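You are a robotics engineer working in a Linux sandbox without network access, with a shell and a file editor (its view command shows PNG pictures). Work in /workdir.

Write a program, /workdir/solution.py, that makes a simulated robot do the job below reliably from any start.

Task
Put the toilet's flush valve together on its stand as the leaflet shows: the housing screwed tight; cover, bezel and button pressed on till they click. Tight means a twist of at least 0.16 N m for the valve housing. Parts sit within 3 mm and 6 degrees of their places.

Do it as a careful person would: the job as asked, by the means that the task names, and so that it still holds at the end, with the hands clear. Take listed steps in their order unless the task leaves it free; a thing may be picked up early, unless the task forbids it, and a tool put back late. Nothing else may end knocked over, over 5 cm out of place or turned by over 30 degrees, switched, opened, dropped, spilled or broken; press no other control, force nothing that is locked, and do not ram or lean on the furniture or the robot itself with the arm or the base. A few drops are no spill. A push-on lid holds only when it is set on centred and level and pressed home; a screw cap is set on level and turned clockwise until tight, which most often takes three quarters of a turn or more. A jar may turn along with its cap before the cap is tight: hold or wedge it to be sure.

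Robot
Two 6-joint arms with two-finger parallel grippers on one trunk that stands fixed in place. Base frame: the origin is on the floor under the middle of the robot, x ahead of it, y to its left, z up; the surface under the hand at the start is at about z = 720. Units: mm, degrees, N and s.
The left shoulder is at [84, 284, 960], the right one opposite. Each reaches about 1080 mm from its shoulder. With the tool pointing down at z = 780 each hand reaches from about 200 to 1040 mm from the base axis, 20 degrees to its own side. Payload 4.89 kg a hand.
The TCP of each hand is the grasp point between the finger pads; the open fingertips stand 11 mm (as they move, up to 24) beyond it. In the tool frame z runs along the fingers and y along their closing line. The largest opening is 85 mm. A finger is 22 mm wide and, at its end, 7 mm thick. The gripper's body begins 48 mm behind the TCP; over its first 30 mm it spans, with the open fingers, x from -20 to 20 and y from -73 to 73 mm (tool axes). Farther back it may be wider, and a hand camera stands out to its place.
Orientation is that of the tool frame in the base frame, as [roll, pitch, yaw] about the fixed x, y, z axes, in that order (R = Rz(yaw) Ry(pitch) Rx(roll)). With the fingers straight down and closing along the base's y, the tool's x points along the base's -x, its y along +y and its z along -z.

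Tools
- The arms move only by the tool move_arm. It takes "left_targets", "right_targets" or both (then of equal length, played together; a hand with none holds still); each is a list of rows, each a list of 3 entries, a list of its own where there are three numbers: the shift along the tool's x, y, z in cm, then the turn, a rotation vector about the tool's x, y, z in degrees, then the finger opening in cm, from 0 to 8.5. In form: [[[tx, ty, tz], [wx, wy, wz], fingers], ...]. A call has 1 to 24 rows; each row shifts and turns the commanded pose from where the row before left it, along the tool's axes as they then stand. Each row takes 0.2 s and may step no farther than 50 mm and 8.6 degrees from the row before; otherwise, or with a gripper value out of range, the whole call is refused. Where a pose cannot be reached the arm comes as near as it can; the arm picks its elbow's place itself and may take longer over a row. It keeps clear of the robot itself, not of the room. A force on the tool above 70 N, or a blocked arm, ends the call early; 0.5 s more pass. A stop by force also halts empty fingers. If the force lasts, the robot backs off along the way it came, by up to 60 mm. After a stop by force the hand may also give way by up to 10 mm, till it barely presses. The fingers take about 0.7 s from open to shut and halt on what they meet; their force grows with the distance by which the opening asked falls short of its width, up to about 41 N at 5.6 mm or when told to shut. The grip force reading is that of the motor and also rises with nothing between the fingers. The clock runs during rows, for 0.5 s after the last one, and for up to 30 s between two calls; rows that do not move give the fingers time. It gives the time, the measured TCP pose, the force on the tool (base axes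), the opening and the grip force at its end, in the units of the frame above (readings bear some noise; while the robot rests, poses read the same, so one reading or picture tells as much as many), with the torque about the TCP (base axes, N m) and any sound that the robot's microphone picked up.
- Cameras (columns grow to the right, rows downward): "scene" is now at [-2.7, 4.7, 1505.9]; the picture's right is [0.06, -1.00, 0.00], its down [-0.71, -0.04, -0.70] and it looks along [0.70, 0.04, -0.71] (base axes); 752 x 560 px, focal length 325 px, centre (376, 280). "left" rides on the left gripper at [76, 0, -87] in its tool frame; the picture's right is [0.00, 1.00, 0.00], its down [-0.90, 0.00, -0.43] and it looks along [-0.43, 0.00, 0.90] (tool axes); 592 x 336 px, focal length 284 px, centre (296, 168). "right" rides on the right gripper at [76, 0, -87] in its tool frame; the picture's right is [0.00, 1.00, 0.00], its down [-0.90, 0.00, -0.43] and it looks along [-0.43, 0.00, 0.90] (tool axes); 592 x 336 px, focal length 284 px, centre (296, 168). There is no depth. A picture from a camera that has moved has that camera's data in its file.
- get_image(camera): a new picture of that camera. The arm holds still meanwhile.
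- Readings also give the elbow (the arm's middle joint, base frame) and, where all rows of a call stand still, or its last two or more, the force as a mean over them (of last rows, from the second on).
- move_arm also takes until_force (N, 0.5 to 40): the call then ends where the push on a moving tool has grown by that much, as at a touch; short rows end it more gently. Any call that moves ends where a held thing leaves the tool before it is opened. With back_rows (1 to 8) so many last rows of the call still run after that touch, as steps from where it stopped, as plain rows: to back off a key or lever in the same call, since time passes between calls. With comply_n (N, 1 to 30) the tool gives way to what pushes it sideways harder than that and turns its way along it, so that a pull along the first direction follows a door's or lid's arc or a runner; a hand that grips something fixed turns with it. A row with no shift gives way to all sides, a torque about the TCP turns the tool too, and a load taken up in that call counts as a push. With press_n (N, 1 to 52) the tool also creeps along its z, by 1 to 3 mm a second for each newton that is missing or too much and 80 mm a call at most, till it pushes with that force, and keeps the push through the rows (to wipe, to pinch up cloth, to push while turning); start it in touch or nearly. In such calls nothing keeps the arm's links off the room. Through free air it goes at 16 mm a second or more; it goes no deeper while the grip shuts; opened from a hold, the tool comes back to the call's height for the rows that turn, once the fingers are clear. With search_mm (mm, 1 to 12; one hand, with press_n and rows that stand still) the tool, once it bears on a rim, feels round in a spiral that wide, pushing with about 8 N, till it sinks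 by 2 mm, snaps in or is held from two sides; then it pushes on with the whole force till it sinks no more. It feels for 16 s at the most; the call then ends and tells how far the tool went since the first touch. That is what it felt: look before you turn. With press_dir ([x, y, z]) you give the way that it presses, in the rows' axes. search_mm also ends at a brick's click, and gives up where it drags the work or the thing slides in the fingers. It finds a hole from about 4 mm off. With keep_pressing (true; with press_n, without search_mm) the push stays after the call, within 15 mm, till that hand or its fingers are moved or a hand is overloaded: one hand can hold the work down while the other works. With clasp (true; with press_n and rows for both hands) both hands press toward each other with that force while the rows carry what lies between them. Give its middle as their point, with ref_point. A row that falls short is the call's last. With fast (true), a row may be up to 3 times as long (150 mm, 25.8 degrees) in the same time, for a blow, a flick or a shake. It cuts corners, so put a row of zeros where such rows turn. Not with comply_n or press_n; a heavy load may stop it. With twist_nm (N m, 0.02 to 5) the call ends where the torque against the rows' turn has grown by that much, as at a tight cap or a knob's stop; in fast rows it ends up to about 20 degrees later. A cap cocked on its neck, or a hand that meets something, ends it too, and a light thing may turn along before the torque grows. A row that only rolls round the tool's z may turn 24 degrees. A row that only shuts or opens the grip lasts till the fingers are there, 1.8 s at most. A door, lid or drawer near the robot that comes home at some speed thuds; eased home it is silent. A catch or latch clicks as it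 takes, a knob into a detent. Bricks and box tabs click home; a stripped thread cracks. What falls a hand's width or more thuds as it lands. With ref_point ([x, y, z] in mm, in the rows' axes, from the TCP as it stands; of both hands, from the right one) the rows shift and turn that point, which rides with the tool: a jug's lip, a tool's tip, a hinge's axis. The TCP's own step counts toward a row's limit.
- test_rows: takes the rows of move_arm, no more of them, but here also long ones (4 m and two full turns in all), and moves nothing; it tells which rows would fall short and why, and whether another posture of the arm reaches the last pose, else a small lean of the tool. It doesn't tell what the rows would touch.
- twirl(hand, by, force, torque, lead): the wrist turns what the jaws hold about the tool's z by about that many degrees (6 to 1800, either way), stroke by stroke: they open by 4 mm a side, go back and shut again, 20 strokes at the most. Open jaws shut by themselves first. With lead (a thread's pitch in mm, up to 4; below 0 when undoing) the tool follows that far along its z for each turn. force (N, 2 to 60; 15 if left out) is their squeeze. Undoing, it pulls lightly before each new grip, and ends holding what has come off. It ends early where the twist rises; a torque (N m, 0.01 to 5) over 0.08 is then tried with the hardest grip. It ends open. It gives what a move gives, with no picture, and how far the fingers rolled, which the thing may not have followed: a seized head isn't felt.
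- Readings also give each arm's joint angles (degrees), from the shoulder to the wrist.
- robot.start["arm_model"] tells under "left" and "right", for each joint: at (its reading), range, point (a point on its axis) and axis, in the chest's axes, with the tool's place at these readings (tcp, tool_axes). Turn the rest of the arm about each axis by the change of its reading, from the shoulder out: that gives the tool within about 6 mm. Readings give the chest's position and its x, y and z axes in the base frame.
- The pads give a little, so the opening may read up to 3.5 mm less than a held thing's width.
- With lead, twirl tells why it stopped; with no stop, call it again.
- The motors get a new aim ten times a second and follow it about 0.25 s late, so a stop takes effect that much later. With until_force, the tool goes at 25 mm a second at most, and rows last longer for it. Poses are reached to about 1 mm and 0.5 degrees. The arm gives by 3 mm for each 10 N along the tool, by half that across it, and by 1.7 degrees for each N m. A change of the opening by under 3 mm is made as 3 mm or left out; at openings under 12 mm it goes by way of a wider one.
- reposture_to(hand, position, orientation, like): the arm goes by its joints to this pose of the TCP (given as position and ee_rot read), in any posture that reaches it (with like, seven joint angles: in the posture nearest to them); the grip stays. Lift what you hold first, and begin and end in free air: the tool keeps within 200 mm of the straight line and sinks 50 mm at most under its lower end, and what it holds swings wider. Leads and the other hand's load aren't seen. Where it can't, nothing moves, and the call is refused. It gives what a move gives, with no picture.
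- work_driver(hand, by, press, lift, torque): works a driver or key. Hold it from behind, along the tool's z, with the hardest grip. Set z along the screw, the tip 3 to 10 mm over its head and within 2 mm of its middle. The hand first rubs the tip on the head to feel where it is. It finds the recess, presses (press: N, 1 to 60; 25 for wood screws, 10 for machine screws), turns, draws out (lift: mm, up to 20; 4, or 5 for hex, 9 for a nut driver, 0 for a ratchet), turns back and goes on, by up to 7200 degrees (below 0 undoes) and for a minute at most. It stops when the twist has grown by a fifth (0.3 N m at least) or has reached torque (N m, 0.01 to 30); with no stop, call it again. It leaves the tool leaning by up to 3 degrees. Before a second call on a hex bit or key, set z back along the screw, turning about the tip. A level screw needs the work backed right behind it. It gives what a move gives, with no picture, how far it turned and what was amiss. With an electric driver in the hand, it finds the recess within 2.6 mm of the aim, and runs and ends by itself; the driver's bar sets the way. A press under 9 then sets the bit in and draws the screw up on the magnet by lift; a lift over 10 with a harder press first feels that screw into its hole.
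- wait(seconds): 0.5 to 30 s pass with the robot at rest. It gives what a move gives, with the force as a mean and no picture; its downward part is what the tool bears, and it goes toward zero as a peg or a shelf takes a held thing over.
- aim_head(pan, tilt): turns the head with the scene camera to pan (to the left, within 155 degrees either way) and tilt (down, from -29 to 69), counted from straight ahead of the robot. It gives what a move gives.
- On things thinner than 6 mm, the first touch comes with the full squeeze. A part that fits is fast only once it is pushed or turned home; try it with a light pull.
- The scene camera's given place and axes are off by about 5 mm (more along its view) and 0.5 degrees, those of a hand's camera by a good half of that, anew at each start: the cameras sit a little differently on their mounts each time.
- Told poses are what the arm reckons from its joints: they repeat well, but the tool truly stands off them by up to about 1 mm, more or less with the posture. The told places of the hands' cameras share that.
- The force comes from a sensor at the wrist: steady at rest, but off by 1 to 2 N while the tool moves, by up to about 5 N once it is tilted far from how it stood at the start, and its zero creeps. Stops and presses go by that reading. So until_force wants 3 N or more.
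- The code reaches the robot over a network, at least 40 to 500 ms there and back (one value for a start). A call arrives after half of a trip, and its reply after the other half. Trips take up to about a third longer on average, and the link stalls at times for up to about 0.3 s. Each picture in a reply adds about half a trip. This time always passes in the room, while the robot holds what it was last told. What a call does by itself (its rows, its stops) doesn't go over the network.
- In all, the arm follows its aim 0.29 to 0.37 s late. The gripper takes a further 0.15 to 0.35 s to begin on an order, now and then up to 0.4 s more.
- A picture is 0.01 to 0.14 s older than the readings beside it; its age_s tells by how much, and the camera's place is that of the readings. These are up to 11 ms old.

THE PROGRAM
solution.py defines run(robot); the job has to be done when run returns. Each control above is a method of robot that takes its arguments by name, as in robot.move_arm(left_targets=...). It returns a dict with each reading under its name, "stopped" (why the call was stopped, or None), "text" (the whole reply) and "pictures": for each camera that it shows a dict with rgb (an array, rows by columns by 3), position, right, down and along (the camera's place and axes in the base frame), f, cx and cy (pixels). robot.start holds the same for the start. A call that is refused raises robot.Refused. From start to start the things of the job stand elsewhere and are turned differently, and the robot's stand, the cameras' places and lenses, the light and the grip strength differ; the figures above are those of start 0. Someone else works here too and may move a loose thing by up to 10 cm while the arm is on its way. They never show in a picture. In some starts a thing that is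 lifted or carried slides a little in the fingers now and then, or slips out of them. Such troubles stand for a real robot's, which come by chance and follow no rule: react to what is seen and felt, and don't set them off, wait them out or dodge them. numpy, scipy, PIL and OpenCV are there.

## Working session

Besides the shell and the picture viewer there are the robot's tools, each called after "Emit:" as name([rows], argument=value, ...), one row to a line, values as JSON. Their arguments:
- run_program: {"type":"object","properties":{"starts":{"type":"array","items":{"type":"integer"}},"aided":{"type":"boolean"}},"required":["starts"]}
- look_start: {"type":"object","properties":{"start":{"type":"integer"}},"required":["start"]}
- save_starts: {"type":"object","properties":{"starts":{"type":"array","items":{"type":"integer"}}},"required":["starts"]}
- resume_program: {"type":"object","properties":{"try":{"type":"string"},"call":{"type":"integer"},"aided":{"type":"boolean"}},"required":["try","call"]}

Start 0 reads:
time_s: 0.0
left_position: [605.2, 381.4, 1042.5]
left_ee_rot: [-180.0, 0.0, -180.0]
left_ft_force: [0.0, 0.0, 0.0]
left_ft_torque: [0.0, 0.0, 0.0]
left_width: 85.1
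left_grip_force: 0.1
left_joint angles: [-10.1, 6.8, 0.0, 97.6, 104.4, 90.0, -10.1]
left_elbow: [109.7, 422.0, 1382.0]
right_position: [553.1, -91.4, 1065.1]
right_ee_rot: [180.0, 0.0, 180.0]
right_ft_force: [0.0, 0.0, 0.0]
right_ft_torque: [0.0, 0.0, 0.0]
right_width: 85.1
right_grip_force: 0.1
right_joint angles: [20.6, 12.4, 0.0, 87.6, 100.0, 90.0, 20.6]
right_elbow: [142.9, -381.0, 1375.0]
chest position: [0.1, -0.2, 960.0]
chest axes: [[1.0, 0.0, 0.0], [0.0, 1.0, 0.0], [0.0, 0.0, 1.0]]
head pan, tilt: [3.2, 45.5]
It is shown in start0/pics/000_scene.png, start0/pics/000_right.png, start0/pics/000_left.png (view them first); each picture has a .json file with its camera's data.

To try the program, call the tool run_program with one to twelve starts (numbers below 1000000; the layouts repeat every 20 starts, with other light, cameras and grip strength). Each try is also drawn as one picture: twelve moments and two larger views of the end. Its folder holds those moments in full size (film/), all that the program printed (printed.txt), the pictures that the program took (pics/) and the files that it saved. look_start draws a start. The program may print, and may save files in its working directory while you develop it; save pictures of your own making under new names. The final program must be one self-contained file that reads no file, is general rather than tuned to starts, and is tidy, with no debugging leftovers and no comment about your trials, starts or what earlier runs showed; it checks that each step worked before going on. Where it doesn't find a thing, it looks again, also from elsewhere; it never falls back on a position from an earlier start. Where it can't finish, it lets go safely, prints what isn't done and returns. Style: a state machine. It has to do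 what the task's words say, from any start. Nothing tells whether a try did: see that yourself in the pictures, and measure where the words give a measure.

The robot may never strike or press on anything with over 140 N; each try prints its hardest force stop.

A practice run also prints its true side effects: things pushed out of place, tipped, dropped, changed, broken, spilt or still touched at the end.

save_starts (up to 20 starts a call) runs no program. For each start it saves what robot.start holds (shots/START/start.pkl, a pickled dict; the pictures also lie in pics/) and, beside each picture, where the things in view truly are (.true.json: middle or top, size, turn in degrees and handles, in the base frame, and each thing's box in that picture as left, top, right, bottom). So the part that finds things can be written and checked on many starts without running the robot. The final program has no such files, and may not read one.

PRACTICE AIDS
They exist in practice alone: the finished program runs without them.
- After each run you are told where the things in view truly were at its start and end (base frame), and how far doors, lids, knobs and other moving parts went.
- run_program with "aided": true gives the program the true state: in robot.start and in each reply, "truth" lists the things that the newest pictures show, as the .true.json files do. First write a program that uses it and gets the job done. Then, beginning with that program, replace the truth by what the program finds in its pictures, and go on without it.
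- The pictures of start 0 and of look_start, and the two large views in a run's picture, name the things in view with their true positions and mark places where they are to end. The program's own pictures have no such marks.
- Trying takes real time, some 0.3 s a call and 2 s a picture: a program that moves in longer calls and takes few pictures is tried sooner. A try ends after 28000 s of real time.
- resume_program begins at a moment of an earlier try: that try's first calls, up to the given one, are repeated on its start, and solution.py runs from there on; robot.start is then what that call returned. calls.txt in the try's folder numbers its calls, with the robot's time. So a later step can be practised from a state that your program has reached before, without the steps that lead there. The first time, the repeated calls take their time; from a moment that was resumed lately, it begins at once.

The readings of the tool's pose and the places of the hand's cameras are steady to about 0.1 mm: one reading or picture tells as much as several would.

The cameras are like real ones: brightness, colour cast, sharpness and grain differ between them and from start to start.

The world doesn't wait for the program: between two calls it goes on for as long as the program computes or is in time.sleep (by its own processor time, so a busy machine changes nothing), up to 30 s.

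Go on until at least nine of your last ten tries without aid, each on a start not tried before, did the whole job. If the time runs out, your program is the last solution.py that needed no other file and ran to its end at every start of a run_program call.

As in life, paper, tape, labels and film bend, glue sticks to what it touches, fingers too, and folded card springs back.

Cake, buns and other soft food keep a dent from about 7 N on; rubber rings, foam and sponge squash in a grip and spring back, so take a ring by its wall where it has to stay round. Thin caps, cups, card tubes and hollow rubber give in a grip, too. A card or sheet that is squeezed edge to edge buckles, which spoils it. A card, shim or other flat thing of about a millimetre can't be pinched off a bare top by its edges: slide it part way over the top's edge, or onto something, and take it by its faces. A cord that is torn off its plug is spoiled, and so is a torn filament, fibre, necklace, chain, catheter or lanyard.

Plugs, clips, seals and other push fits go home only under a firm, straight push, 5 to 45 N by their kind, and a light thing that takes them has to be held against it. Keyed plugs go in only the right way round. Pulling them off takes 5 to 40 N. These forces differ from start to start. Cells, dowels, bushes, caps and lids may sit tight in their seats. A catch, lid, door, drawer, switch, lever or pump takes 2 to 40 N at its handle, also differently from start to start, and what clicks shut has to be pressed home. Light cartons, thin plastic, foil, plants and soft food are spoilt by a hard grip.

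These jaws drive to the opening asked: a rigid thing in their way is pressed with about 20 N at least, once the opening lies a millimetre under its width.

```bash
cd /workdir; ls -laR . | head -50; cat start0/pics/*.json; nproc; free -g; python3 -c "import cv2, scipy, numpy; print(cv2.__version__, scipy.__version__, numpy.__version__)"; pip list 2>/dev/null
```

```text
.:
total 16
drwxr-xr-x  4 agent agent 4096 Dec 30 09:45 .
drwxr-xr-x 22 root  root  4096 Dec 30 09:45 ..
drwxr-xr-x  2 agent agent 4096 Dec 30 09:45 pics
drwxr-xr-x  3 agent agent 4096 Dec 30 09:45 start0

./pics:
total 8
drwxr-xr-x 2 agent agent 4096 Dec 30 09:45 .
drwxr-xr-x 4 agent agent 4096 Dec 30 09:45 ..

./start0:
total 12
drwxr-xr-x 3 agent agent 4096 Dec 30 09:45 .
drwxr-xr-x 4 agent agent 4096 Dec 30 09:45 ..
drwxr-xr-x 2 agent agent 4096 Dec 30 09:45 pics

./start0/pics:
total 1256
drwxr-xr-x 2 agent agent   4096 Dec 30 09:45 .
drwxr-xr-x 3 agent agent   4096 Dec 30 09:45 ..
-rw-r--r-- 1 agent agent    193 Jan  1  1970 000_left.json
-rw-r--r-- 1 agent agent 295241 Jan  1  1970 000_left.png
-rw-r--r-- 1 agent agent    191 Jan  1  1970 000_right.json
-rw-r--r-- 1 agent agent 255571 Jan  1  1970 000_right.png
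-rw-r--r-- 1 agent agent    193 Jan  1  1970 000_scene.json
-rw-r--r-- 1 agent agent 708563 Jan  1  1970 000_scene.png
{"position": [528.4, 381.2, 1129.1], "right": [0.0001, 1.0, 0.0006], "down": [0.9025, -0.0005, 0.4307], "along": [0.4307, 0.0006, -0.9025], "f": 283.9, "cx": 296.0, "cy": 168.0, "age_s": 0.018}{"position": [477.2, -91.8, 1151.5], "right": [0.0005, 1.0, 0.0014], "down": [0.9027, -0.001, 0.4303], "along": [0.4303, 0.001, -0.9027], "f": 283.9, "cx": 296.0, "cy": 168.0, "age_s": 0.048}{"position": [-2.7, 4.7, 1505.9], "right": [0.0563, -0.9984, 0.0], "down": [-0.7115, -0.0401, -0.7015], "along": [0.7004, 0.0395, -0.7126], "f": 324.6, "cx": 376.0, "cy": 280.0, "age_s": 0.031}2
               total        used        free      shared  buff/cache   available
Mem:               3           0           3           0           0           3
Swap:              0           0           0
4.12.0 1.16.1 2.3.5
```

View /workdir/start0/pics/000_scene.png

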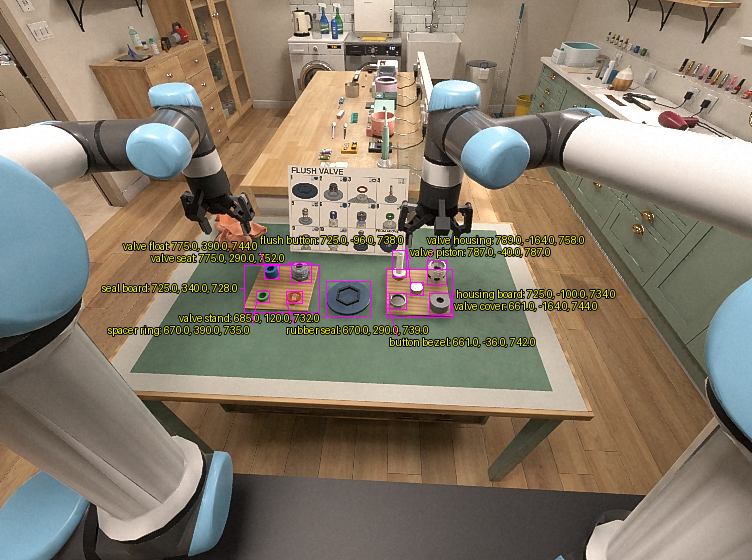

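View /workdir/start0/pics/000_right.png

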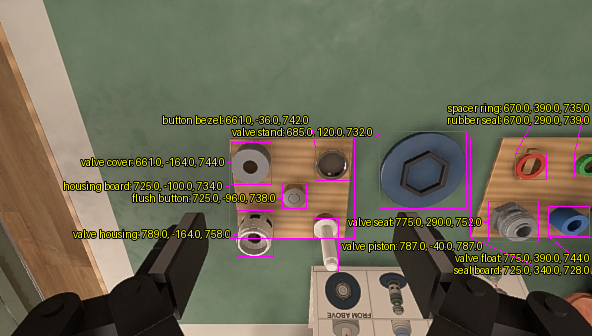

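View /workdir/start0/pics/000_left.png

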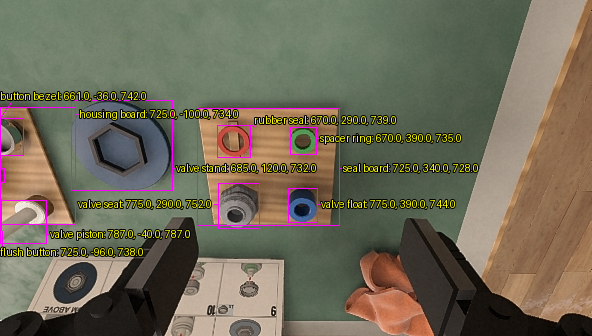

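Emit:
save_starts(starts=[0,1,2,3,4,5,6,7,8,9,10,11,12,13,14,15,16,17,18,19])

```text
shots/0: start.pkl, pics/000_scene.true.json, pics/000_right.true.json, pics/000_left.true.json
shots/1: start.pkl, pics/000_scene.true.json, pics/000_right.true.json, pics/000_left.true.json
shots/2: start.pkl, pics/000_scene.true.json, pics/000_right.true.json, pics/000_left.true.json
shots/3: start.pkl, pics/000_scene.true.json, pics/000_right.true.json, pics/000_left.true.json
shots/4: start.pkl, pics/000_scene.true.json, pics/000_right.true.json, pics/000_left.true.json
shots/5: start.pkl, pics/000_scene.true.json, pics/000_right.true.json, pics/000_left.true.json
shots/6: start.pkl, pics/000_scene.true.json, pics/000_right.true.json, pics/000_left.true.json
shots/7: start.pkl, pics/000_scene.true.json, pics/000_right.true.json, pics/000_left.true.json
shots/8: start.pkl, pics/000_scene.true.json, pics/000_right.true.json, pics/000_left.true.json
shots/9: start.pkl, pics/000_scene.true.json, pics/000_right.true.json, pics/000_left.true.json
shots/10: start.pkl, pics/000_scene.true.json, pics/000_right.true.json, pics/000_left.true.json
shots/11: start.pkl, pics/000_scene.true.json, pics/000_right.true.json, pics/000_left.true.json
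shots/12: start.pkl, pics/000_scene.true.json, pics/000_right.true.json, pics/000_left.true.json
shots/13: start.pkl, pics/000_scene.true.json, pics/000_right.true.json, pics/000_left.true.json
shots/14: start.pkl, pics/000_scene.true.json, pics/000_right.true.json, pics/000_left.true.json
shots/15: start.pkl, pics/000_scene.true.json, pics/000_right.true.json, pics/000_left.true.json
shots/16: start.pkl, pics/000_scene.true.json, pics/000_right.true.json, pics/000_left.true.json
shots/17: start.pkl, pics/000_scene.true.json, pics/000_right.true.json, pics/000_left.true.json
shots/18: start.pkl, pics/000_scene.true.json, pics/000_right.true.json, pics/000_left.true.json
shots/19: start.pkl, pics/000_scene.true.json, pics/000_right.true.json, pics/000_left.true.json
```

Emit:
look_start(start=1)

```text
time_s: 0.0
left_position: [680.9, 395.2, 996.7]
left_ee_rot: [-180.0, 0.0, 180.0]
left_ft_force: [0.0, 0.0, 0.0]
left_ft_torque: [0.0, 0.0, 0.0]
left_width: 85.2
left_grip_force: 0.0
left_joint angles: [-10.2, 18.5, 0.0, 90.0, 108.6, 90.0, -10.2]
left_elbow: [194.0, 437.1, 1362.9]
right_position: [537.0, -160.7, 1069.6]
right_ee_rot: [-180.0, 0.0, -180.0]
right_ft_force: [0.0, 0.0, 0.0]
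right_ft_torque: [0.0, 0.0, 0.0]
right_width: 85.2
right_grip_force: 0.0
right_joint angles: [14.3, 5.5, 0.0, 95.0, 100.5, 90.0, 14.3]
right_elbow: [98.2, -402.8, 1383.1]
chest position: [0.1, -0.1, 959.9]
chest axes: [[1.0, 0.0, 0.0], [0.0, 1.0, 0.0], [0.0, 0.0, 1.0]]
pictures: runs/002_start1/pics/000_scene.png, runs/002_start1/pics/000_right.png, runs/002_start1/pics/000_left.png
```

```bash
cd /workdir; ls -R shots/0; cat shots/0/pics/000_scene.true.json; echo; python3 -c "
import pickle
s=pickle.load(open('shots/0/start.pkl','rb'))
for k,v in s.items():
    if k=='pictures':
        for c,p in v.items(): print(c,{a:(b if a!='rgb' else b.shape) for a,b in p.items()})
    else: print(k,':',v)
"
```

```text
shots/0:
pics
start.pkl

shots/0/pics:
000_left.json
000_left.png
000_left.true.json
000_right.json
000_right.png
000_right.true.json
000_scene.json
000_scene.png
000_scene.true.json
{"time_s": 0.0, "things": [{"name": "valve stand", "centre": [685.0, 120.0, 732.0], "size": [140.0, 140.0, 24.0], "yaw": -90.0, "tilt": 0, "foot_top_z": [720.0, 744.0], "box": [326, 281, 370, 316]}, {"name": "valve seat", "centre": [775.0, 290.0, 752.0], "size": [58.0, 65.0, 46.0], "yaw": -90.0, "tilt": 0, "foot_top_z": [729.0, 775.0], "box": [291, 262, 311, 282]}, {"name": "rubber seal", "centre": [670.0, 290.0, 739.0], "size": [46.0, 46.0, 5.0], "yaw": -90.0, "tilt": 0, "foot_top_z": [737.0, 742.0], "box": [286, 291, 302, 303]}, {"name": "valve piston", "centre": [787.0, -40.0, 787.0], "size": [44.0, 44.0, 111.0], "yaw": -90.0, "tilt": 0, "foot_top_z": [732.0, 843.0], "box": [392, 250, 406, 277]}, {"name": "valve float", "centre": [775.0, 390.0, 744.0], "size": [44.0, 44.0, 30.0], "yaw": -90.0, "tilt": 0, "foot_top_z": [729.0, 759.0], "box": [264, 264, 279, 279]}, {"name": "spacer ring",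 "centre": [670.0, 390.0, 735.0], "size": [38.0, 38.0, 12.0], "yaw": -90.0, "tilt": 0, "foot_top_z": [729.0, 741.0], "box": [256, 291, 269, 302]}, {"name": "valve housing", "centre": [789.0, -164.0, 758.0], "size": [58.0, 58.0, 58.0], "yaw": -90.0, "tilt": 0, "foot_top_z": [729.0, 787.0], "box": [427, 260, 446, 284]}, {"name": "valve cover", "centre": [661.0, -164.0, 744.0], "size": [60.0, 60.0, 30.0], "yaw": -90.0, "tilt": 0, "foot_top_z": [729.0, 759.0], "box": [429, 293, 450, 314]}, {"name": "button bezel", "centre": [661.0, -36.0, 742.0], "size": [52.0, 52.0, 26.0], "yaw": -90.0, "tilt": 0, "foot_top_z": [729.0, 755.0], "box": [389, 293, 406, 309]}, {"name": "flush button", "centre": [725.0, -96.0, 738.0], "size": [40.0, 40.0, 19.0], "yaw": -90.0, "tilt": 0, "foot_top_z": [729.0, 748.0], "box": [410, 282, 423, 295]}, {"name": "seal board", "centre": [725.0, 340.0, 728.0], "size": [200.0, 200.0, 17.0], "yaw": -90.0, "tilt": 0, "foot_top_z": [720.0, 737.0], "box": [244, 265, 319, 312]}, {"name": "housing board", "centre": [725.0, -100.0, 734.0], "size": [200.0, 200.0, 28.0], "yaw": -90.0, "tilt": 0, "foot_top_z": [720.0, 748.0], "box": [386, 269, 452, 317]}]}
stopped : None
text : time_s: 0.0
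left_position: [605.2, 381.4, 1042.5]
left_ee_rot: [-180.0, 0.0, -180.0]
left_ft_force: [0.0, 0.0, 0.0]
left_ft_torque: [0.0, 0.0, 0.0]
left_width: 85.1
left_grip_force: 0.1
left_joint angles: [-10.1, 6.8, 0.0, 97.6, 104.4, 90.0, -10.1]
left_elbow: [109.7, 422.0, 1382.0]
right_position: [553.1, -91.4, 1065.1]
right_ee_rot: [180.0, 0.0, 180.0]
right_ft_force: [0.0, 0.0, 0.0]
right_ft_torque: [0.0, 0.0, 0.0]
right_width: 85.1
right_grip_force: 0.1
right_joint angles: [20.6, 12.4, 0.0, 87.6, 100.0, 90.0, 20.6]
right_elbow: [142.9, -381.0, 1375.0]
chest position: [0.1, -0.2, 960.0]
chest axes: [[1.0, 0.0, 0.0], [0.0, 1.0, 0.0], [0.0, 0.0, 1.0]]
head pan, tilt: [3.2, 45.5]
time_s : 0.0
left_position : [605.2, 381.4, 1042.5]
left_ee_rot : [-180.0, 0.0, -180.0]
left_ft_force : [0.0, 0.0, 0.0]
left_ft_torque : [0.0, 0.0, 0.0]
left_width : 85.1
left_grip_force : 0.1
left_joint angles : [-10.1, 6.8, 0.0, 97.6, 104.4, 90.0, -10.1]
left_elbow : [109.7, 422.0, 1382.0]
right_position : [553.1, -91.4, 1065.1]
right_ee_rot : [180.0, 0.0, 180.0]
right_ft_force : [0.0, 0.0, 0.0]
right_ft_torque : [0.0, 0.0, 0.0]
right_width : 85.1
right_grip_force : 0.1
right_joint angles : [20.6, 12.4, 0.0, 87.6, 100.0, 90.0, 20.6]
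right_elbow : [142.9, -381.0, 1375.0]
chest position : [0.1, -0.2, 960.0]
chest axes : [[1.0, 0.0, 0.0], [0.0, 1.0, 0.0], [0.0, 0.0, 1.0]]
head pan, tilt : [3.2, 45.5]
scene {'position': array([  -2.7,    4.7, 1505.9]), 'right': array([ 0.0563, -0.9984,  0.    ]), 'down': array([-0.7115, -0.0401, -0.7015]), 'along': array([ 0.7004,  0.0395, -0.7126]), 'f': 324.6, 'cx': 376.0, 'cy': 280.0, 'age_s': 0.031, 'rgb': (560, 752, 3)}
right {'position': array([ 477.2,  -91.8, 1151.5]), 'right': array([5.0e-04, 1.0e+00, 1.4e-03]), 'down': array([ 0.9027, -0.001 ,  0.4303]), 'along': array([ 0.4303,  0.001 , -0.9027]), 'f': 283.9, 'cx': 296.0, 'cy': 168.0, 'age_s': 0.048, 'rgb': (336, 592, 3)}
left {'position': array([ 528.4,  381.2, 1129.1]), 'right': array([1.e-04, 1.e+00, 6.e-04]), 'down': array([ 9.025e-01, -5.000e-04,  4.307e-01]), 'along': array([ 4.307e-01,  6.000e-04, -9.025e-01]), 'f': 283.9, 'cx': 296.0, 'cy': 168.0, 'age_s': 0.018, 'rgb': (336, 592, 3)}
arm_model : {'left': {'at': [-10.13, 6.75, 0.0, 97.64, 104.44, 90.0, -10.14], 'range': [[-170.0, 170.0], [-95.0, 112.0], [0.0, 0.0], [2.0, 164.0], [-66.0, 273.0], [-170.0, 170.0], [-175.0, 175.0]], 'point': [[60.0, 420.0, 0.0], [84.3, 284.2, 0.0], [84.3, 284.2, 0.0], [110.4, 421.9, 422.0], [484.2, 488.7, 324.6], [506.6, 363.7, 324.6], [605.1, 381.3, 224.7]], 'axis': [[0.0, 0.0, -1.0], [-0.176, 0.9844, 0.0], [0.0, 0.0, 0.0], [-0.176, 0.9844, 0.0], [0.176, -0.9844, 0.0], [0.9844, 0.176, 0.0007], [-0.0007, -0.0001, 1.0]], 'slides': [False, False, False, False, False, False, False], 'tcp': [605.2, 381.3, 82.6], 'tool_axes': [[-1.0, 0.0001, -0.0007], [0.0001, 1.0, 0.0001], [0.0007, 0.0001, -1.0]]}, 'right': {'at': [20.62, 12.38, 0.0, 87.62, 100.02, 89.97, 20.63], 'range': [[-170.0, 170.0], [-95.0, 112.0], [0.0, 0.0], [2.0, 164.0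], [-66.0, 273.0], [-170.0, 170.0], [-175.0, 175.0]], 'point': [[60.0, -420.0, 0.0], [11.4, -290.8, 0.0], [11.4, -290.8, 0.0], [142.8, -381.4, 415.1], [504.1, -245.4, 347.1], [459.4, -126.6, 347.1], [553.0, -91.3, 247.1]], 'axis': [[0.0, 0.0, 1.0], [-0.3522, 0.9359, 0.0], [0.0, 0.0, 0.0], [-0.3522, 0.9359, 0.0], [0.3522, -0.9359, 0.0], [-0.9359, -0.3522, -0.0005], [0.0003, 0.0006, -1.0]], 'slides': [False, False, False, False, False, False, False], 'tcp': [553.1, -91.2, 105.1], 'tool_axes': [[-1.0, 0.0003, -0.0003], [0.0003, 1.0, 0.0006], [0.0003, 0.0006, -1.0]]}}
```

View /workdir/runs/002_start1/pics/000_scene.png

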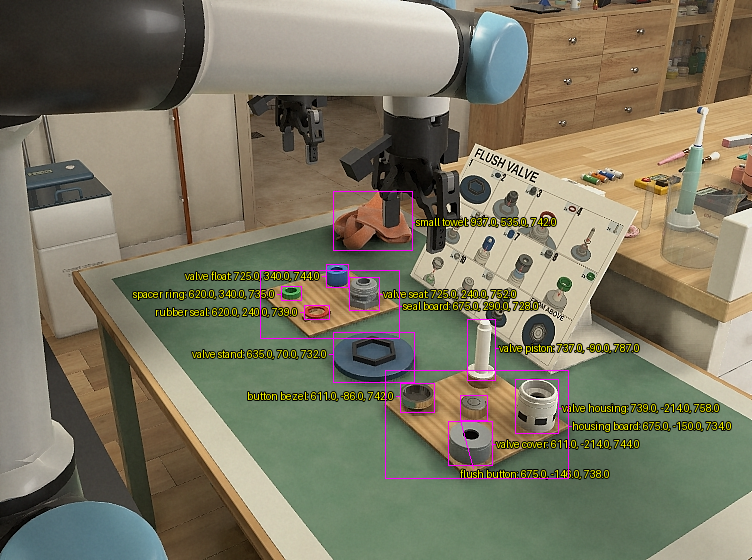

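```bash
cd /workdir; python3 -c "
import pickle,json,numpy as np
for i in range(20):
    s=pickle.load(open(f'shots/{i}/start.pkl','rb'))
    p=s['pictures']['scene']
    print(i,'L',s['left_position'],s['left_ee_rot'],'R',s['right_position'],s['right_ee_rot'],'cam',p['position'],p['along'],p['f'],p['rgb'].shape,s.get('head pan, tilt'),s['chest position'], [ (s['pictures'][c]['f'],s['pictures'][c]['rgb'].shape) for c in ('left','right')])
    T={}
    for c in ('scene','left','right'):
        for t in json.load(open(f'shots/{i}/pics/000_{c}.true.json'))['things']: T[t['name']]=t
    print('   ',' | '.join(f\"{n.split()[-1] if 'board' not in n else n} {t['centre'][0]:.0f},{t['centre'][1]:.0f},{t['centre'][2]:.0f} y{t['yaw']:.0f}\" for n,t in sorted(T.items())))
"
python3 -c "
from PIL import Image
import pickle
for b in range(2):
    W=Image.new('RGB',(752*3,560*3))
    for j in range(9):
        i=b*9+j+2
        s=pickle.load(open(f'/workdir/shots/{i}/start.pkl','rb'))
        W.paste(Image.fromarray(s['pictures']['scene']['rgb']),((j%3)*752,(j//3)*560))
    W.save(f'/workdir/pics/sc{b}.jpg',quality=90)
"
```

```text
0 L [605.2, 381.4, 1042.5] [-180.0, 0.0, -180.0] R [553.1, -91.4, 1065.1] [180.0, 0.0, 180.0] cam [  -2.7    4.7 1505.9] [ 0.7004  0.0395 -0.7126] 324.6 (560, 752, 3) [3.2, 45.5] [0.1, -0.2, 960.0] [(283.9, (336, 592, 3)), (283.9, (336, 592, 3))]
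    bezel 661,-36,742 y-90 | button 725,-96,738 y-90 | housing board 725,-100,734 y-90 | seal 670,290,739 y-90 | seal board 725,340,728 y-90 | ring 670,390,735 y-90 | cover 661,-164,744 y-90 | float 775,390,744 y-90 | housing 789,-164,758 y-90 | piston 787,-40,787 y-90 | seat 775,290,752 y-90 | stand 685,120,732 y-90
1 L [680.9, 395.2, 996.7] [-180.0, 0.0, 180.0] R [537.0, -160.7, 1069.6] [-180.0, 0.0, -180.0] cam [  13.  -858.  1447.5] [ 0.4847  0.743  -0.4615] 769.3 (560, 752, 3) None [0.1, -0.1, 959.9] [(283.9, (336, 592, 3)), (283.9, (336, 592, 3))]Traceback (most recent call last):
  File "<string>", line 10, in <module>
    print('   ',' | '.join(f"{n.split()[-1] if 'board' not in n else n} {t['centre'][0]:.0f},{t['centre'][1]:.0f},{t['centre'][2]:.0f} y{t['yaw']:.0f}" for n,t in sorted(T.items())))
                ~~~~~~~~~~^^^^^^^^^^^^^^^^^^^^^^^^^^^^^^^^^^^^^^^^^^^^^^^^^^^^^^^^^^^^^^^^^^^^^^^^^^^^^^^^^^^^^^^^^^^^^^^^^^^^^^^^^^^^^^^^^^^^^^^^^^^^^^^^^^^^^^^^^^^^^^^^^^^^^^^^^^^
  File "<string>", line 10, in <genexpr>
    print('   ',' | '.join(f"{n.split()[-1] if 'board' not in n else n} {t['centre'][0]:.0f},{t['centre'][1]:.0f},{t['centre'][2]:.0f} y{t['yaw']:.0f}" for n,t in sorted(T.items())))
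                                                                                                                                         ~^^^^^^^
KeyError: 'yaw'
```

View /workdir/pics/sc0.jpg

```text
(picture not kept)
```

```bash
cd /workdir; python3 -c "
import pickle,json,numpy as np
for i in range(20):
    s=pickle.load(open(f'shots/{i}/start.pkl','rb'))
    p=s['pictures']['scene']
    print(i,'L',s['left_position'],s['left_ee_rot'],'R',s['right_position'],s['right_ee_rot'],'cam',p['position'],p['f'],s.get('head pan, tilt'),s['chest position'], [ (s['pictures'][c]['f']) for c in ('left','right')])
    T={}
    for c in ('scene','left','right'):
        for t in json.load(open(f'shots/{i}/pics/000_{c}.true.json'))['things']: T[t['name']]=t
    o=np.array(T['valve stand']['centre'])
    print('    stand',o,T['valve stand'].get('yaw'),' | '.join(f\"{n.split()[-1] if 'board' not in n else n[0]+'b'} {t['centre'][0]-o[0]:.0f},{t['centre'][1]-o[1]:.0f} y{t.get('yaw',999):.0f}\" for n,t in sorted(T.items()) if 'stand' not in n))
"
```

```text
0 L [605.2, 381.4, 1042.5] [-180.0, 0.0, -180.0] R [553.1, -91.4, 1065.1] [180.0, 0.0, 180.0] cam [  -2.7    4.7 1505.9] 324.6 [3.2, 45.5] [0.1, -0.2, 960.0] [283.9, 283.9]
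    stand [685. 120. 732.] -90.0 bezel -24,-156 y-90 | button 40,-216 y-90 | hb 40,-220 y-90 | seal -15,170 y-90 | sb 40,220 y-90 | ring -15,270 y-90 | cover -24,-284 y-90 | float 90,270 y-90 | housing 104,-284 y-90 | piston 102,-160 y-90 | seat 90,170 y-90
1 L [680.9, 395.2, 996.7] [-180.0, 0.0, 180.0] R [537.0, -160.7, 1069.6] [-180.0, 0.0, -180.0] cam [  13.  -858.  1447.5] 769.3 None [0.1, -0.1, 959.9] [283.9, 283.9]
    stand [635.  70. 732.] -90.0 bezel -24,-156 y-90 | button 40,-216 y-90 | hb 40,-220 y-90 | seal -15,170 y-90 | sb 40,220 y-90 | towel 302,465 y999 | ring -15,270 y-90 | cover -24,-284 y-90 | float 90,270 y-90 | housing 104,-284 y-90 | piston 102,-160 y-90 | seat 90,170 y-90
2 L [661.2, 297.6, 1038.3] [-180.0, 0.0, -180.0] R [611.3, -155.6, 1023.1] [179.9, 0.0, -179.9] cam [-8.0000e-01  2.0000e+00  1.5089e+03] 325.3 [1.3, 43.4] [0.0, 0.1, 960.1] [283.9, 283.9]
    stand [735.  70. 732.] -90.0 bezel -24,-156 y-90 | button 40,-216 y-90 | hb 40,-220 y-90 | seal -15,170 y-90 | sb 40,220 y-90 | ring -15,270 y-90 | cover -24,-284 y-90 | float 90,270 y-90 | housing 104,-284 y-90 | piston 102,-160 y-90 | seat 90,170 y-90
3 L [550.1, 265.8, 1017.8] [180.0, 0.0, 180.0] R [576.8, -254.7, 963.0] [-180.0, 0.0, -180.0] cam [ 305.6 -366.6 1990.4] 483.6 None [0.1, 0.0, 960.1] [283.9, 283.9]
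    stand [685. -30. 732.] -90.0 bezel -24,-156 y-90 | button 40,-216 y-90 | hb 40,-220 y-90 | seal -15,170 y-90 | sb 40,220 y-90 | ring -15,270 y-90 | cover -24,-284 y-90 | float 90,270 y-90 | housing 104,-284 y-90 | piston 102,-160 y-90 | seat 90,170 y-90
4 L [620.5, 240.7, 1061.4] [180.0, 0.0, 180.0] R [640.3, -247.5, 1007.7] [-180.0, 0.0, -180.0] cam [  66.8 -615.2 1019.4] 763.8 None [-0.1, 0.0, 959.9] [283.9, 283.9]
    stand [685. -30. 732.] -90.0 bezel -24,-156 y-90 | button 40,-216 y-90 | hb 40,-220 y-90 | seal -15,170 y-90 | sb 40,220 y-90 | ring -15,270 y-90 | cover -24,-284 y-90 | float 90,270 y-90 | housing 104,-284 y-90 | piston 102,-160 y-90 | seat 90,170 y-90
5 L [570.0, 211.6, 1057.5] [-180.0, 0.1, 180.0] R [583.2, -181.9, 960.1] [180.0, -0.1, 180.0] cam [ 253.6 -236.1 1972. ] 484.2 None [-0.0, 0.0, 960.1] [283.9, 283.9]
    stand [735.  20. 732.] -90.0 bezel -24,-156 y-90 | button 40,-216 y-90 | hb 40,-220 y-90 | seal -15,170 y-90 | sb 40,220 y-90 | ring -15,270 y-90 | cover -24,-284 y-90 | float 90,270 y-90 | housing 104,-284 y-90 | piston 102,-160 y-90 | seat 90,170 y-90
6 L [625.7, 131.9, 963.7] [180.0, 0.0, -180.0] R [628.6, -413.9, 1037.9] [-180.0, 0.0, -180.0] cam [-253.  -867.3 1246.4] 769.3 None [0.0, -0.0, 960.1] [283.9, 283.9]
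    stand [635. -80. 732.] -90.0 bezel -24,-156 y-90 | button 40,-216 y-90 | leaflet 312,48 y-91 | hb 40,-220 y-90 | seal -15,170 y-90 | sb 40,220 y-90 | ring -15,270 y-90 | cover -24,-284 y-90 | float 90,270 y-90 | housing 104,-284 y-90 | piston 102,-160 y-90 | seat 90,170 y-90
7 L [682.0, 242.0, 994.7] [180.0, 0.0, 180.0] R [628.2, -239.8, 1069.6] [180.0, 0.0, 180.0] cam [-1.1000e+00  1.0000e+00  1.5084e+03] 296.9 [0.7, 43.7] [-0.1, -0.1, 960.0] [283.9, 283.9]
    stand [735.  20. 732.] -90.0 bezel -24,-156 y-90 | button 40,-216 y-90 | hb 40,-220 y-90 | seal -15,170 y-90 | sb 40,220 y-90 | ring -15,270 y-90 | cover -24,-284 y-90 | float 90,270 y-90 | housing 104,-284 y-90 | piston 102,-160 y-90 | seat 90,170 y-90
8 L [610.7, 351.5, 1001.3] [180.0, 0.0, -180.0] R [685.3, -141.0, 978.7] [-180.0, 0.0, 180.0] cam [  -4.9    8.4 1502.9] 292.9 [5.9, 47.6] [-0.2, -0.1, 960.0] [283.9, 283.9]
    stand [635. 120. 732.] -90.0 bezel -24,-156 y-90 | button 40,-216 y-90 | leaflet 339,43 y-89 | hb 40,-220 y-90 | seal -13,173 y-89 | sb 41,223 y-89 | ring -15,273 y-89 | cover -24,-284 y-90 | float 90,274 y-89 | housing 104,-284 y-90 | piston 102,-160 y-90 | seat 92,174 y-89
9 L [583.6, 370.0, 1002.8] [180.0, 0.1, 180.0] R [537.5, -158.2, 1038.1] [-180.0, 0.0, 180.0] cam [ -257.2 -1559.7  1917. ] 769.3 None [0.0, 0.0, 960.0] [283.9, 283.9]
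    stand [666. 120. 732.] -88.0 bezel -5,-156 y-90 | button 59,-216 y-90 | hb 59,-220 y-90 | seal 4,170 y-90 | sb 59,220 y-90 | ring 4,270 y-90 | cover -5,-284 y-90 | float 109,270 y-90 | housing 123,-284 y-90 | piston 121,-160 y-90 | seat 109,170 y-90
10 L [583.8, 240.9, 994.3] [180.0, 0.0, 180.0] R [669.4, -312.8, 1018.4] [-180.0, 0.0, 180.0] cam [  80.6 -581.8 1090.6] 769.3 None [0.0, 0.0, 960.1] [283.9, 283.9]
    stand [685.  20. 732.] -90.0 bezel -24,-156 y-90 | button 40,-216 y-90 | hb 40,-220 y-90 | seal -15,170 y-90 | sb 40,220 y-90 | ring -15,270 y-90 | cover -24,-284 y-90 | float 90,270 y-90 | housing 104,-284 y-90 | piston 102,-160 y-90 | seat 90,170 y-90
11 L [684.5, 366.6, 1020.6] [180.0, 0.0, 180.0] R [532.4, -176.2, 980.4] [180.0, 0.0, 180.0] cam [ 205.3 -219.6 1926.4] 515.4 None [0.2, 0.1, 959.9] [283.9, 283.9]
    stand [635. 120. 732.] -90.0 bezel -24,-156 y-90 | button 40,-216 y-90 | leaflet 324,42 y-88 | hb 40,-220 y-90 | seal -15,170 y-90 | sb 40,220 y-90 | towel 302,465 y999 | ring -15,270 y-90 | cover -24,-284 y-90 | float 90,270 y-90 | housing 104,-284 y-90 | piston 102,-160 y-90 | seat 90,170 y-90
12 L [639.9, 158.3, 1067.0] [-180.0, 0.0, -180.0] R [583.4, -334.1, 1009.6] [-179.9, 0.0, -180.0] cam [ 274.6 -832.3 1137.3] 769.3 None [-0.1, -0.1, 960.1] [283.9, 283.9]
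    stand [635. -80. 732.] -90.0 bezel -24,-156 y-90 | button 40,-216 y-90 | leaflet 325,57 y-94 | hb 40,-220 y-90 | seal 9,173 y-90 | sb 64,223 y-90 | ring 9,273 y-90 | cover -24,-284 y-90 | float 114,274 y-90 | housing 104,-284 y-90 | piston 102,-160 y-90 | seat 114,174 y-90
13 L [596.5, 175.9, 982.1] [-180.0, 0.0, 180.0] R [526.9, -191.0, 1016.3] [180.0, 0.0, 180.0] cam [ 470.7 -770.9 1510.4] 593.3 None [-0.0, -0.2, 960.0] [283.9, 283.9]
    stand [671. -30. 732.] -91.0 bezel -10,-156 y-90 | button 54,-216 y-90 | hb 54,-220 y-90 | seal -1,170 y-90 | sb 54,220 y-90 | ring -1,270 y-90 | cover -10,-284 y-90 | float 104,270 y-90 | housing 118,-284 y-90 | piston 116,-160 y-90 | seat 104,170 y-90
14 L [689.3, 293.7, 998.2] [-180.0, 0.0, 180.0] R [547.9, -118.2, 1021.2] [179.9, 0.1, 180.0] cam [  192.2 -1208.3  1973.6] 769.3 None [0.1, -0.0, 960.2] [283.9, 283.9]
    stand [735.  70. 732.] -90.0 bezel -24,-156 y-90 | button 40,-216 y-90 | hb 40,-220 y-90 | seal -25,174 y-89 | sb 29,225 y-89 | ring -27,274 y-89 | cover -24,-284 y-90 | float 78,276 y-89 | housing 104,-284 y-90 | piston 102,-160 y-90 | seat 80,176 y-89
15 L [619.5, 167.0, 990.0] [180.0, 0.0, 180.0] R [648.6, -307.5, 985.5] [-180.0, 0.0, -180.0] cam [   73.  -1472.   1525.7] 769.3 None [0.1, -0.1, 959.9] [283.9, 283.9]
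    stand [635. -30. 732.] -90.0 bezel -24,-156 y-90 | button 40,-216 y-90 | leaflet 340,22 y-90 | hb 40,-220 y-90 | seal -15,170 y-90 | sb 40,220 y-90 | ring -15,270 y-90 | cover -24,-284 y-90 | float 90,270 y-90 | housing 104,-284 y-90 | piston 102,-160 y-90 | seat 90,170 y-90
16 L [674.1, 234.7, 977.5] [180.0, 0.0, -180.0] R [511.1, -311.4, 1033.5] [180.0, 0.0, 180.0] cam [ -657.4 -1465.3  1964.9] 769.3 None [0.0, 0.1, 960.2] [283.9, 283.9]
    stand [635. -80. 732.] -90.0 bezel -24,-156 y-90 | button 40,-216 y-90 | hb 40,-220 y-90 | seal -15,170 y-90 | sb 40,220 y-90 | towel 302,465 y999 | ring -15,270 y-90 | cover -24,-284 y-90 | float 90,270 y-90 | housing 104,-284 y-90 | piston 102,-160 y-90 | seat 90,170 y-90
17 L [550.9, 235.1, 1023.9] [-180.0, 0.0, 180.0] R [633.5, -317.5, 965.1] [-180.0, 0.0, -179.9] cam [ 118.4 -409.1 1649.4] 554.5 None [0.1, -0.0, 960.0] [283.9, 283.9]
    stand [665.  22. 732.] -92.0 bezel -4,-158 y-90 | button 60,-218 y-90 | hb 60,-222 y-90 | seal 5,168 y-90 | sb 60,218 y-90 | ring 5,268 y-90 | cover -4,-286 y-90 | float 110,268 y-90 | housing 124,-286 y-90 | piston 122,-162 y-90 | seat 110,168 y-90
18 L [660.1, 241.2, 1039.9] [180.0, 0.0, -180.0] R [525.0, -196.4, 982.5] [-180.0, 0.0, 180.0] cam [   19.7 -1759.5  2134.1] 769.3 None [-0.0, 0.3, 960.0] [283.9, 283.9]
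    stand [735. -30. 732.] -90.0 bezel -24,-156 y-90 | button 40,-216 y-90 | hb 40,-220 y-90 | seal -25,172 y-89 | sb 29,222 y-89 | ring -26,272 y-89 | cover -24,-284 y-90 | float 79,273 y-89 | housing 104,-284 y-90 | piston 102,-160 y-90 | seat 80,173 y-89
19 L [687.0, 178.7, 990.9] [-179.9, 0.1, 180.0] R [597.4, -311.6, 1045.7] [-179.9, -0.1, -179.8] cam [-217.8 -812.7 1311.8] 769.3 None [0.0, 0.1, 960.0] [283.9, 283.9]
    stand [685. -80. 732.] -90.0 bezel -24,-156 y-90 | button 40,-216 y-90 | leaflet 326,11 y-88 | hb 40,-220 y-90 | seal -15,170 y-90 | sb 40,220 y-90 | towel 302,465 y999 | ring -15,270 y-90 | cover -24,-284 y-90 | float 90,270 y-90 | housing 104,-284 y-90 | piston 102,-160 y-90 | seat 90,170 y-90
```

```bash
cd /workdir; grep -ho '{"name": "leaflet"[^}]*}' shots/*/pics/*.true.json | head -3; grep -ho '{"name": "small towel"[^}]*}' shots/*/pics/*.true.json | head -1
mkdir -p dev; cat > dev/lib0.py <<'EOF'
import numpy as np, cv2, pickle, math
from scipy.spatial.transform import Rotation as Rot

DOWN = np.diag([-1.0, 1.0, -1.0])
def Rz(a): return Rot.from_euler('z', a, degrees=True).as_matrix()
def Ry(a): return Rot.from_euler('y', a, degrees=True).as_matrix()
def Rx(a): return Rot.from_euler('x', a, degrees=True).as_matrix()

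class Arm:
    def __init__(s, robot, side):
        s.r, s.side = robot, side
        s.last = robot.start
        s.p = np.array(robot.start[side + '_position'], float)
        s.R = Rot.from_euler('xyz', robot.start[side + '_ee_rot'], degrees=True).as_matrix()
        s.w = 85.0
    def meas(s):
        return np.array(s.last[s.side + '_position'], float), Rot.from_euler('xyz', s.last[s.side + '_ee_rot'], degrees=True).as_matrix()
    def sync(s):
        s.p, s.R = s.meas()
    def rows(s, p, R, w, step=45.0, astep=8.0):
        rv = Rot.from_matrix(s.R.T @ R).as_rotvec(degrees=True)
        n = max(1, math.ceil(np.linalg.norm(p - s.p) / step), math.ceil(np.linalg.norm(rv) / astep))
        out = []; Rc = s.R.copy(); d = (p - s.p) / n
        for i in range(n):
            out.append([list(map(float, Rc.T @ d / 10)), list(map(float, rv / n)), w / 10])
            Rc = Rc @ Rot.from_rotvec(rv / n, degrees=True).as_matrix()
        return out
    def call(s, rows, **kw):
        s.last = s.r.move_arm(**{s.side + '_targets': rows}, **kw)
        return s.last
    def go(s, p=None, R=None, w=None, step=45.0, astep=8.0, still=0, **kw):
        p = s.p if p is None else np.array(p, float); R = s.R if R is None else R
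        w = s.w if w is None else w
        rows = s.rows(p, R, w, step, astep) + [[[0,0,0],[0,0,0],w/10]]*still
        s.w = w
        while rows:
            r = s.call(rows[:24], **kw); rows = rows[24:]
            if r['stopped']:
                s.sync(); return r
        s.p, s.R = p.copy(), R.copy()
        return r
    def pic(s, name=None, cam=None):
        cam = cam or s.side
        r = s.r.get_image(camera=cam)
        P = r['pictures'][cam]
        if name:
            P2 = dict(P); P2['tcp'], P2['R'] = s.meas(); P2['truth'] = r.get('truth'); P2['width'] = s.last[s.side + '_width']
            pickle.dump(P2, open(name + '.pkl', 'wb'))
        return P
EOF
cat > dev/e1.py <<'EOF'
def run(robot):
    A = Arm(robot, 'right'); L = Arm(robot, 'left')
    print(robot.start.get('truth'))
    sx, sy = 635, -80
    r = L.go([600, 420, 1100]); print(r['text']); print(r.keys())
    # leaflet views
    R = Ry(-35) @ DOWN
    k = 0
    for (dx, z) in ((175, 985), (140, 900), (105, 840)):
        for y in ((-80, 48, 170) if k % 2 == 0 else (170, 48, -80)):
            r = A.go([sx + dx + 45, sy + y, z + 25], R, 85)
            print(A.meas()[0], r['stopped'])
            A.pic('leaf_%d_%d' % (k, y))
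        k += 1
    A.go([sx, sy, 950], DOWN)
    r = A.go([sx, sy, 790], DOWN); A.pic('stand')
    print(r['text'])
EOF
cat dev/lib0.py dev/e1.py > solution.py
```

```text
{"name": "small towel", "centre": [937.0, 535.0, 742.0], "corners": [[1025.0, 663.0, 728.0], [821.0, 471.0, 751.0], [976.0, 431.0, 739.0], [1049.0, 631.0, 726.0]], "top_z": 779.0, "own_corners": [[907.0, 533.0, 723.0], [821.0, 471.0, 751.0], [868.0, 496.0, 779.0], [1025.0, 663.0, 728.0]], "lies_open": 0.26, "box": [317, 204, 426, 322]}
```

```bash
cd /workdir; python3 -c "
import json
for i in (6,8,11):
  for c in ('scene','left','right'):
    for t in json.load(open(f'shots/{i}/pics/000_{c}.true.json'))['things']:
        if 'leaflet' in t['name']: print(t)
"
```

```text
{'name': 'flush valve leaflet', 'centre': [947.0, -32.0, 853.0], 'size': [420.0, 193.0, 265.0], 'yaw': -91.0, 'tilt': 0, 'foot_top_z': [720.0, 985.0], 'box': [330, 164, 556, 349]}
{'name': 'flush valve leaflet', 'centre': [947.0, -32.0, 853.0], 'size': [420.0, 193.0, 265.0], 'yaw': -91.0, 'tilt': 0, 'foot_top_z': [720.0, 985.0], 'box': [18, 253, 329, 336]}
{'name': 'flush valve leaflet', 'centre': [947.0, -32.0, 853.0], 'size': [420.0, 193.0, 265.0], 'yaw': -91.0, 'tilt': 0, 'foot_top_z': [720.0, 985.0], 'box': [380, 224, 592, 336]}
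{'name': 'flush valve leaflet', 'centre': [974.0, 163.0, 853.0], 'size': [420.0, 193.0, 265.0], 'yaw': -89.0, 'tilt': 0, 'foot_top_z': [720.0, 985.0], 'box': [309, 161, 422, 248]}
{'name': 'flush valve leaflet', 'centre': [974.0, 163.0, 853.0], 'size': [420.0, 193.0, 265.0], 'yaw': -89.0, 'tilt': 0, 'foot_top_z': [720.0, 985.0], 'box': [35, 259, 311, 336]}
{'name': 'flush valve leaflet', 'centre': [974.0, 163.0, 853.0], 'size': [420.0, 193.0, 265.0], 'yaw': -89.0, 'tilt': 0, 'foot_top_z': [720.0, 985.0], 'box': [348, 229, 592, 336]}
{'name': 'flush valve leaflet', 'centre': [959.0, 162.0, 853.0], 'size': [420.0, 193.0, 265.0], 'yaw': -88.0, 'tilt': 0, 'foot_top_z': [720.0, 985.0], 'box': [353, 239, 530, 410]}
{'name': 'flush valve leaflet', 'centre': [959.0, 162.0, 853.0], 'size': [420.0, 193.0, 265.0], 'yaw': -88.0, 'tilt': 0, 'foot_top_z': [720.0, 985.0], 'box': [0, 204, 298, 336]}
{'name': 'flush valve leaflet', 'centre': [959.0, 162.0, 853.0], 'size': [420.0, 193.0, 265.0], 'yaw': -88.0, 'tilt': 0, 'foot_top_z': [720.0, 985.0], 'box': [365, 296, 592, 336]}
```

```bash
cd /workdir; cat > dev/e1.py <<'EOF'
def run(robot):
    A = Arm(robot, 'right'); L = Arm(robot, 'left')
    sx, sy = 635, -80
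    r = L.go([600, 450, 1100]); print(r['text']); print(r.keys())
    R = Ry(-35) @ DOWN
    k = 0
    for (x, z) in ((915, 985), (874, 900), (833, 825)):
        for y in ((-130, -30, 70) if k % 2 == 0 else (70, -30, -130)):
            r = A.go([x, y, z], R, 85)
            print(A.meas()[0], r['stopped'])
            A.pic('leaf_%d_%d' % (k, y))
        k += 1
    A.go([760, 0, 950], R)
    A.pic('leaf_all')
    A.go([sx, sy, 950], DOWN)
    for n, (dx, dy, z) in dict(stand=(0,0,790), seal=(-15,170,790), seat=(90,170,820), float=(90,270,810), ring=(-15,270,790), bezel=(-24,-156,800), button=(40,-216,800), cover=(-24,-284,800), housing=(104,-284,830), piston=(102,-160,875)).items():
        A.go([A.p[0], A.p[1], 900])
        A.go([sx+dx, sy+dy, 900])
        r = A.go([sx+dx, sy+dy, z], DOWN); A.pic('p_'+n)
        print(n, A.meas()[0], r['stopped'])
    print(r['text'])
    A.go([A.p[0], A.p[1], 950])
EOF
cat dev/lib0.py dev/e1.py > solution.py
```

```text
(no output)
```

Emit:
run_program(starts=[6], aided=true)

```text
start 6: the program ran to its end; ended at 73 s after 63 calls; force stops 0; side effects: none; picture: runs/003_start6/film.png
truly, at the start (base frame, mm): valve stand middle [635.0, -80.0, 732.0], turned -90.0 degrees; valve seat middle [725.0, 90.0, 752.0], turned -90.0 degrees; rubber seal middle [620.0, 90.0, 739.0], turned -90.0 degrees; valve piston middle [737.0, -240.0, 787.0], turned -90.0 degrees; valve float middle [725.0, 190.0, 744.0], turned -90.0 degrees; spacer ring middle [620.0, 190.0, 735.0], turned -90.0 degrees; valve housing middle [739.0, -364.0, 758.0], turned -90.0 degrees; valve cover middle [611.0, -364.0, 744.0], turned -90.0 degrees; button bezel middle [611.0, -236.0, 742.0], turned -90.0 degrees; flush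 button middle [675.0, -296.0, 738.0], turned -90.0 degrees; seal board middle [675.0, 140.0, 728.0], turned -90.0 degrees; housing board middle [675.0, -300.0, 734.0], turned -90.0 degrees; flush valve leaflet middle [947.0, -32.0, 853.0], turned -91.0 degrees
truly, at the end (base frame, mm): valve stand middle [635.0, -80.0, 732.0], turned -90.0 degrees; valve seat middle [725.0, 90.0, 752.0], turned -90.0 degrees; rubber seal middle [620.0, 90.0, 739.0], turned -90.0 degrees; valve piston middle [737.0, -240.0, 787.0], turned -90.0 degrees; valve float middle [725.0, 190.0, 744.0], turned -90.0 degrees; spacer ring middle [620.0, 190.0, 735.0], turned -90.0 degrees; valve housing middle [739.0, -364.0, 758.0], turned -90.0 degrees; valve cover middle [611.0, -364.0, 744.0], turned -90.0 degrees; button bezel middle [611.0, -236.0, 742.0], turned -90.0 degrees; flush button middle [675.0, -296.0, 738.0], turned -90.0 degrees; housing board middle [675.0, -300.0, 734.0], turned -90.0 degrees; flush valve leaflet middle [947.0, -32.0, 853.0], turned -91.0 degrees; seal board middle [675.0, 140.0, 728.0], turned -90.0 degrees
time_s: 2.3
left_position: [599.8, 450.6, 1099.9]
left_ee_rot: [-179.8, 0.1, -180.0]
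left_ft_force: [0.0, 0.1, -0.3]
left_ft_torque: [-0.01, 0.0, 0.0]
left_width: 85.2
left_grip_force: 0.0
left_joint angles: [-17.7, 4.6, 0.0, 91.6, 96.2, 89.8, -17.7]
left_elbow: [94.1, 424.1, 1384.2]
right_position: [628.6, -414.0, 1037.9]
right_ee_rot: [-180.0, 0.0, -180.0]
right_ft_force: [0.0, -0.2, -0.5]
right_ft_torque: [0.04, -0.01, 0.0]
right_width: 85.2
right_grip_force: 0.1
right_joint angles: [-13.0, 9.9, 0.0, 94.7, 104.6, 90.0, -13.0]
right_elbow: [133.0, -430.0, 1378.9]
left joints allow a turn about the tool's z of: [150.0, -190.0]
chest position: [0.0, -0.1, 960.1]
chest axes: [[1.0, 0.0001, 0.0], [-0.0001, 1.0, 0.0001], [0.0, -0.0001, 1.0]]
dict_keys(['stopped', 'text', 'time_s', 'left_position', 'left_ee_rot', 'left_ft_force', 'left_ft_torque', 'left_width', 'left_grip_force', 'left_joint angles', 'left_elbow', 'right_position', 'right_ee_rot', 'right_ft_force', 'right_ft_torque', 'right_width', 'right_grip_force', 'right_joint angles', 'right_elbow', "left joints allow a turn about the tool's z of", 'chest position', 'chest axes', 'truth', 'pictures'])
[ 914.7 -129.9  984.8] None
[914.8 -29.2 984.9] None
[914.2  70.  985. ] None
[873.8  69.3 900.2] None
[874.1 -30.4 899.4] None
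[ 873.9 -129.9  900.2] None
[ 832.9 -130.1  824.6] None
[832.2 -29.9 824.2] None
[833.1  70.1 824.9] None
stand [634.5 -79.9 790. ] None
seal [619.4  90.  789.7] None
seat [724.9  89.6 820.1] None
float [724.9 189.9 810.4] None
ring [619.8 189.5 789.1] None
bezel [ 610.9 -236.4  799.8] None
button [ 674.8 -295.9  799.6] None
cover [ 611.  -364.5  800.3] None
housing [ 738.8 -363.9  829.9] None
piston [ 737.3 -240.   874.7] None
time_s: 71.0
left_position: [599.9, 450.3, 1099.6]
left_ee_rot: [-180.0, 0.0, 180.0]
left_ft_force: [-0.1, 0.5, -0.2]
left_ft_torque: [-0.07, 0.0, 0.01]
left_width: 85.2
left_grip_force: 0.2
left_joint angles: [-17.6, 4.6, 0.0, 91.6, 96.2, 90.0, -17.6]
left_elbow: [94.8, 424.0, 1384.1]
right_position: [737.3, -240.0, 874.7]
right_ee_rot: [180.0, 0.0, -180.0]
right_ft_force: [0.2, -0.8, 0.5]
right_ft_torque: [0.11, 0.01, 0.02]
right_width: 85.2
right_grip_force: 0.0
right_joint angles: [3.9, 35.2, 0.0, 83.9, 119.1, 90.0, 3.9]
right_elbow: [303.9, -396.0, 1307.1]
right joints allow a turn about the tool's z of: [170.0, -180.0]
chest position: [0.0, -0.0, 960.1]
chest axes: [[1.0, 0.0, 0.0], [0.0, 1.0, 0.0], [0.0, 0.0, 1.0]]
```

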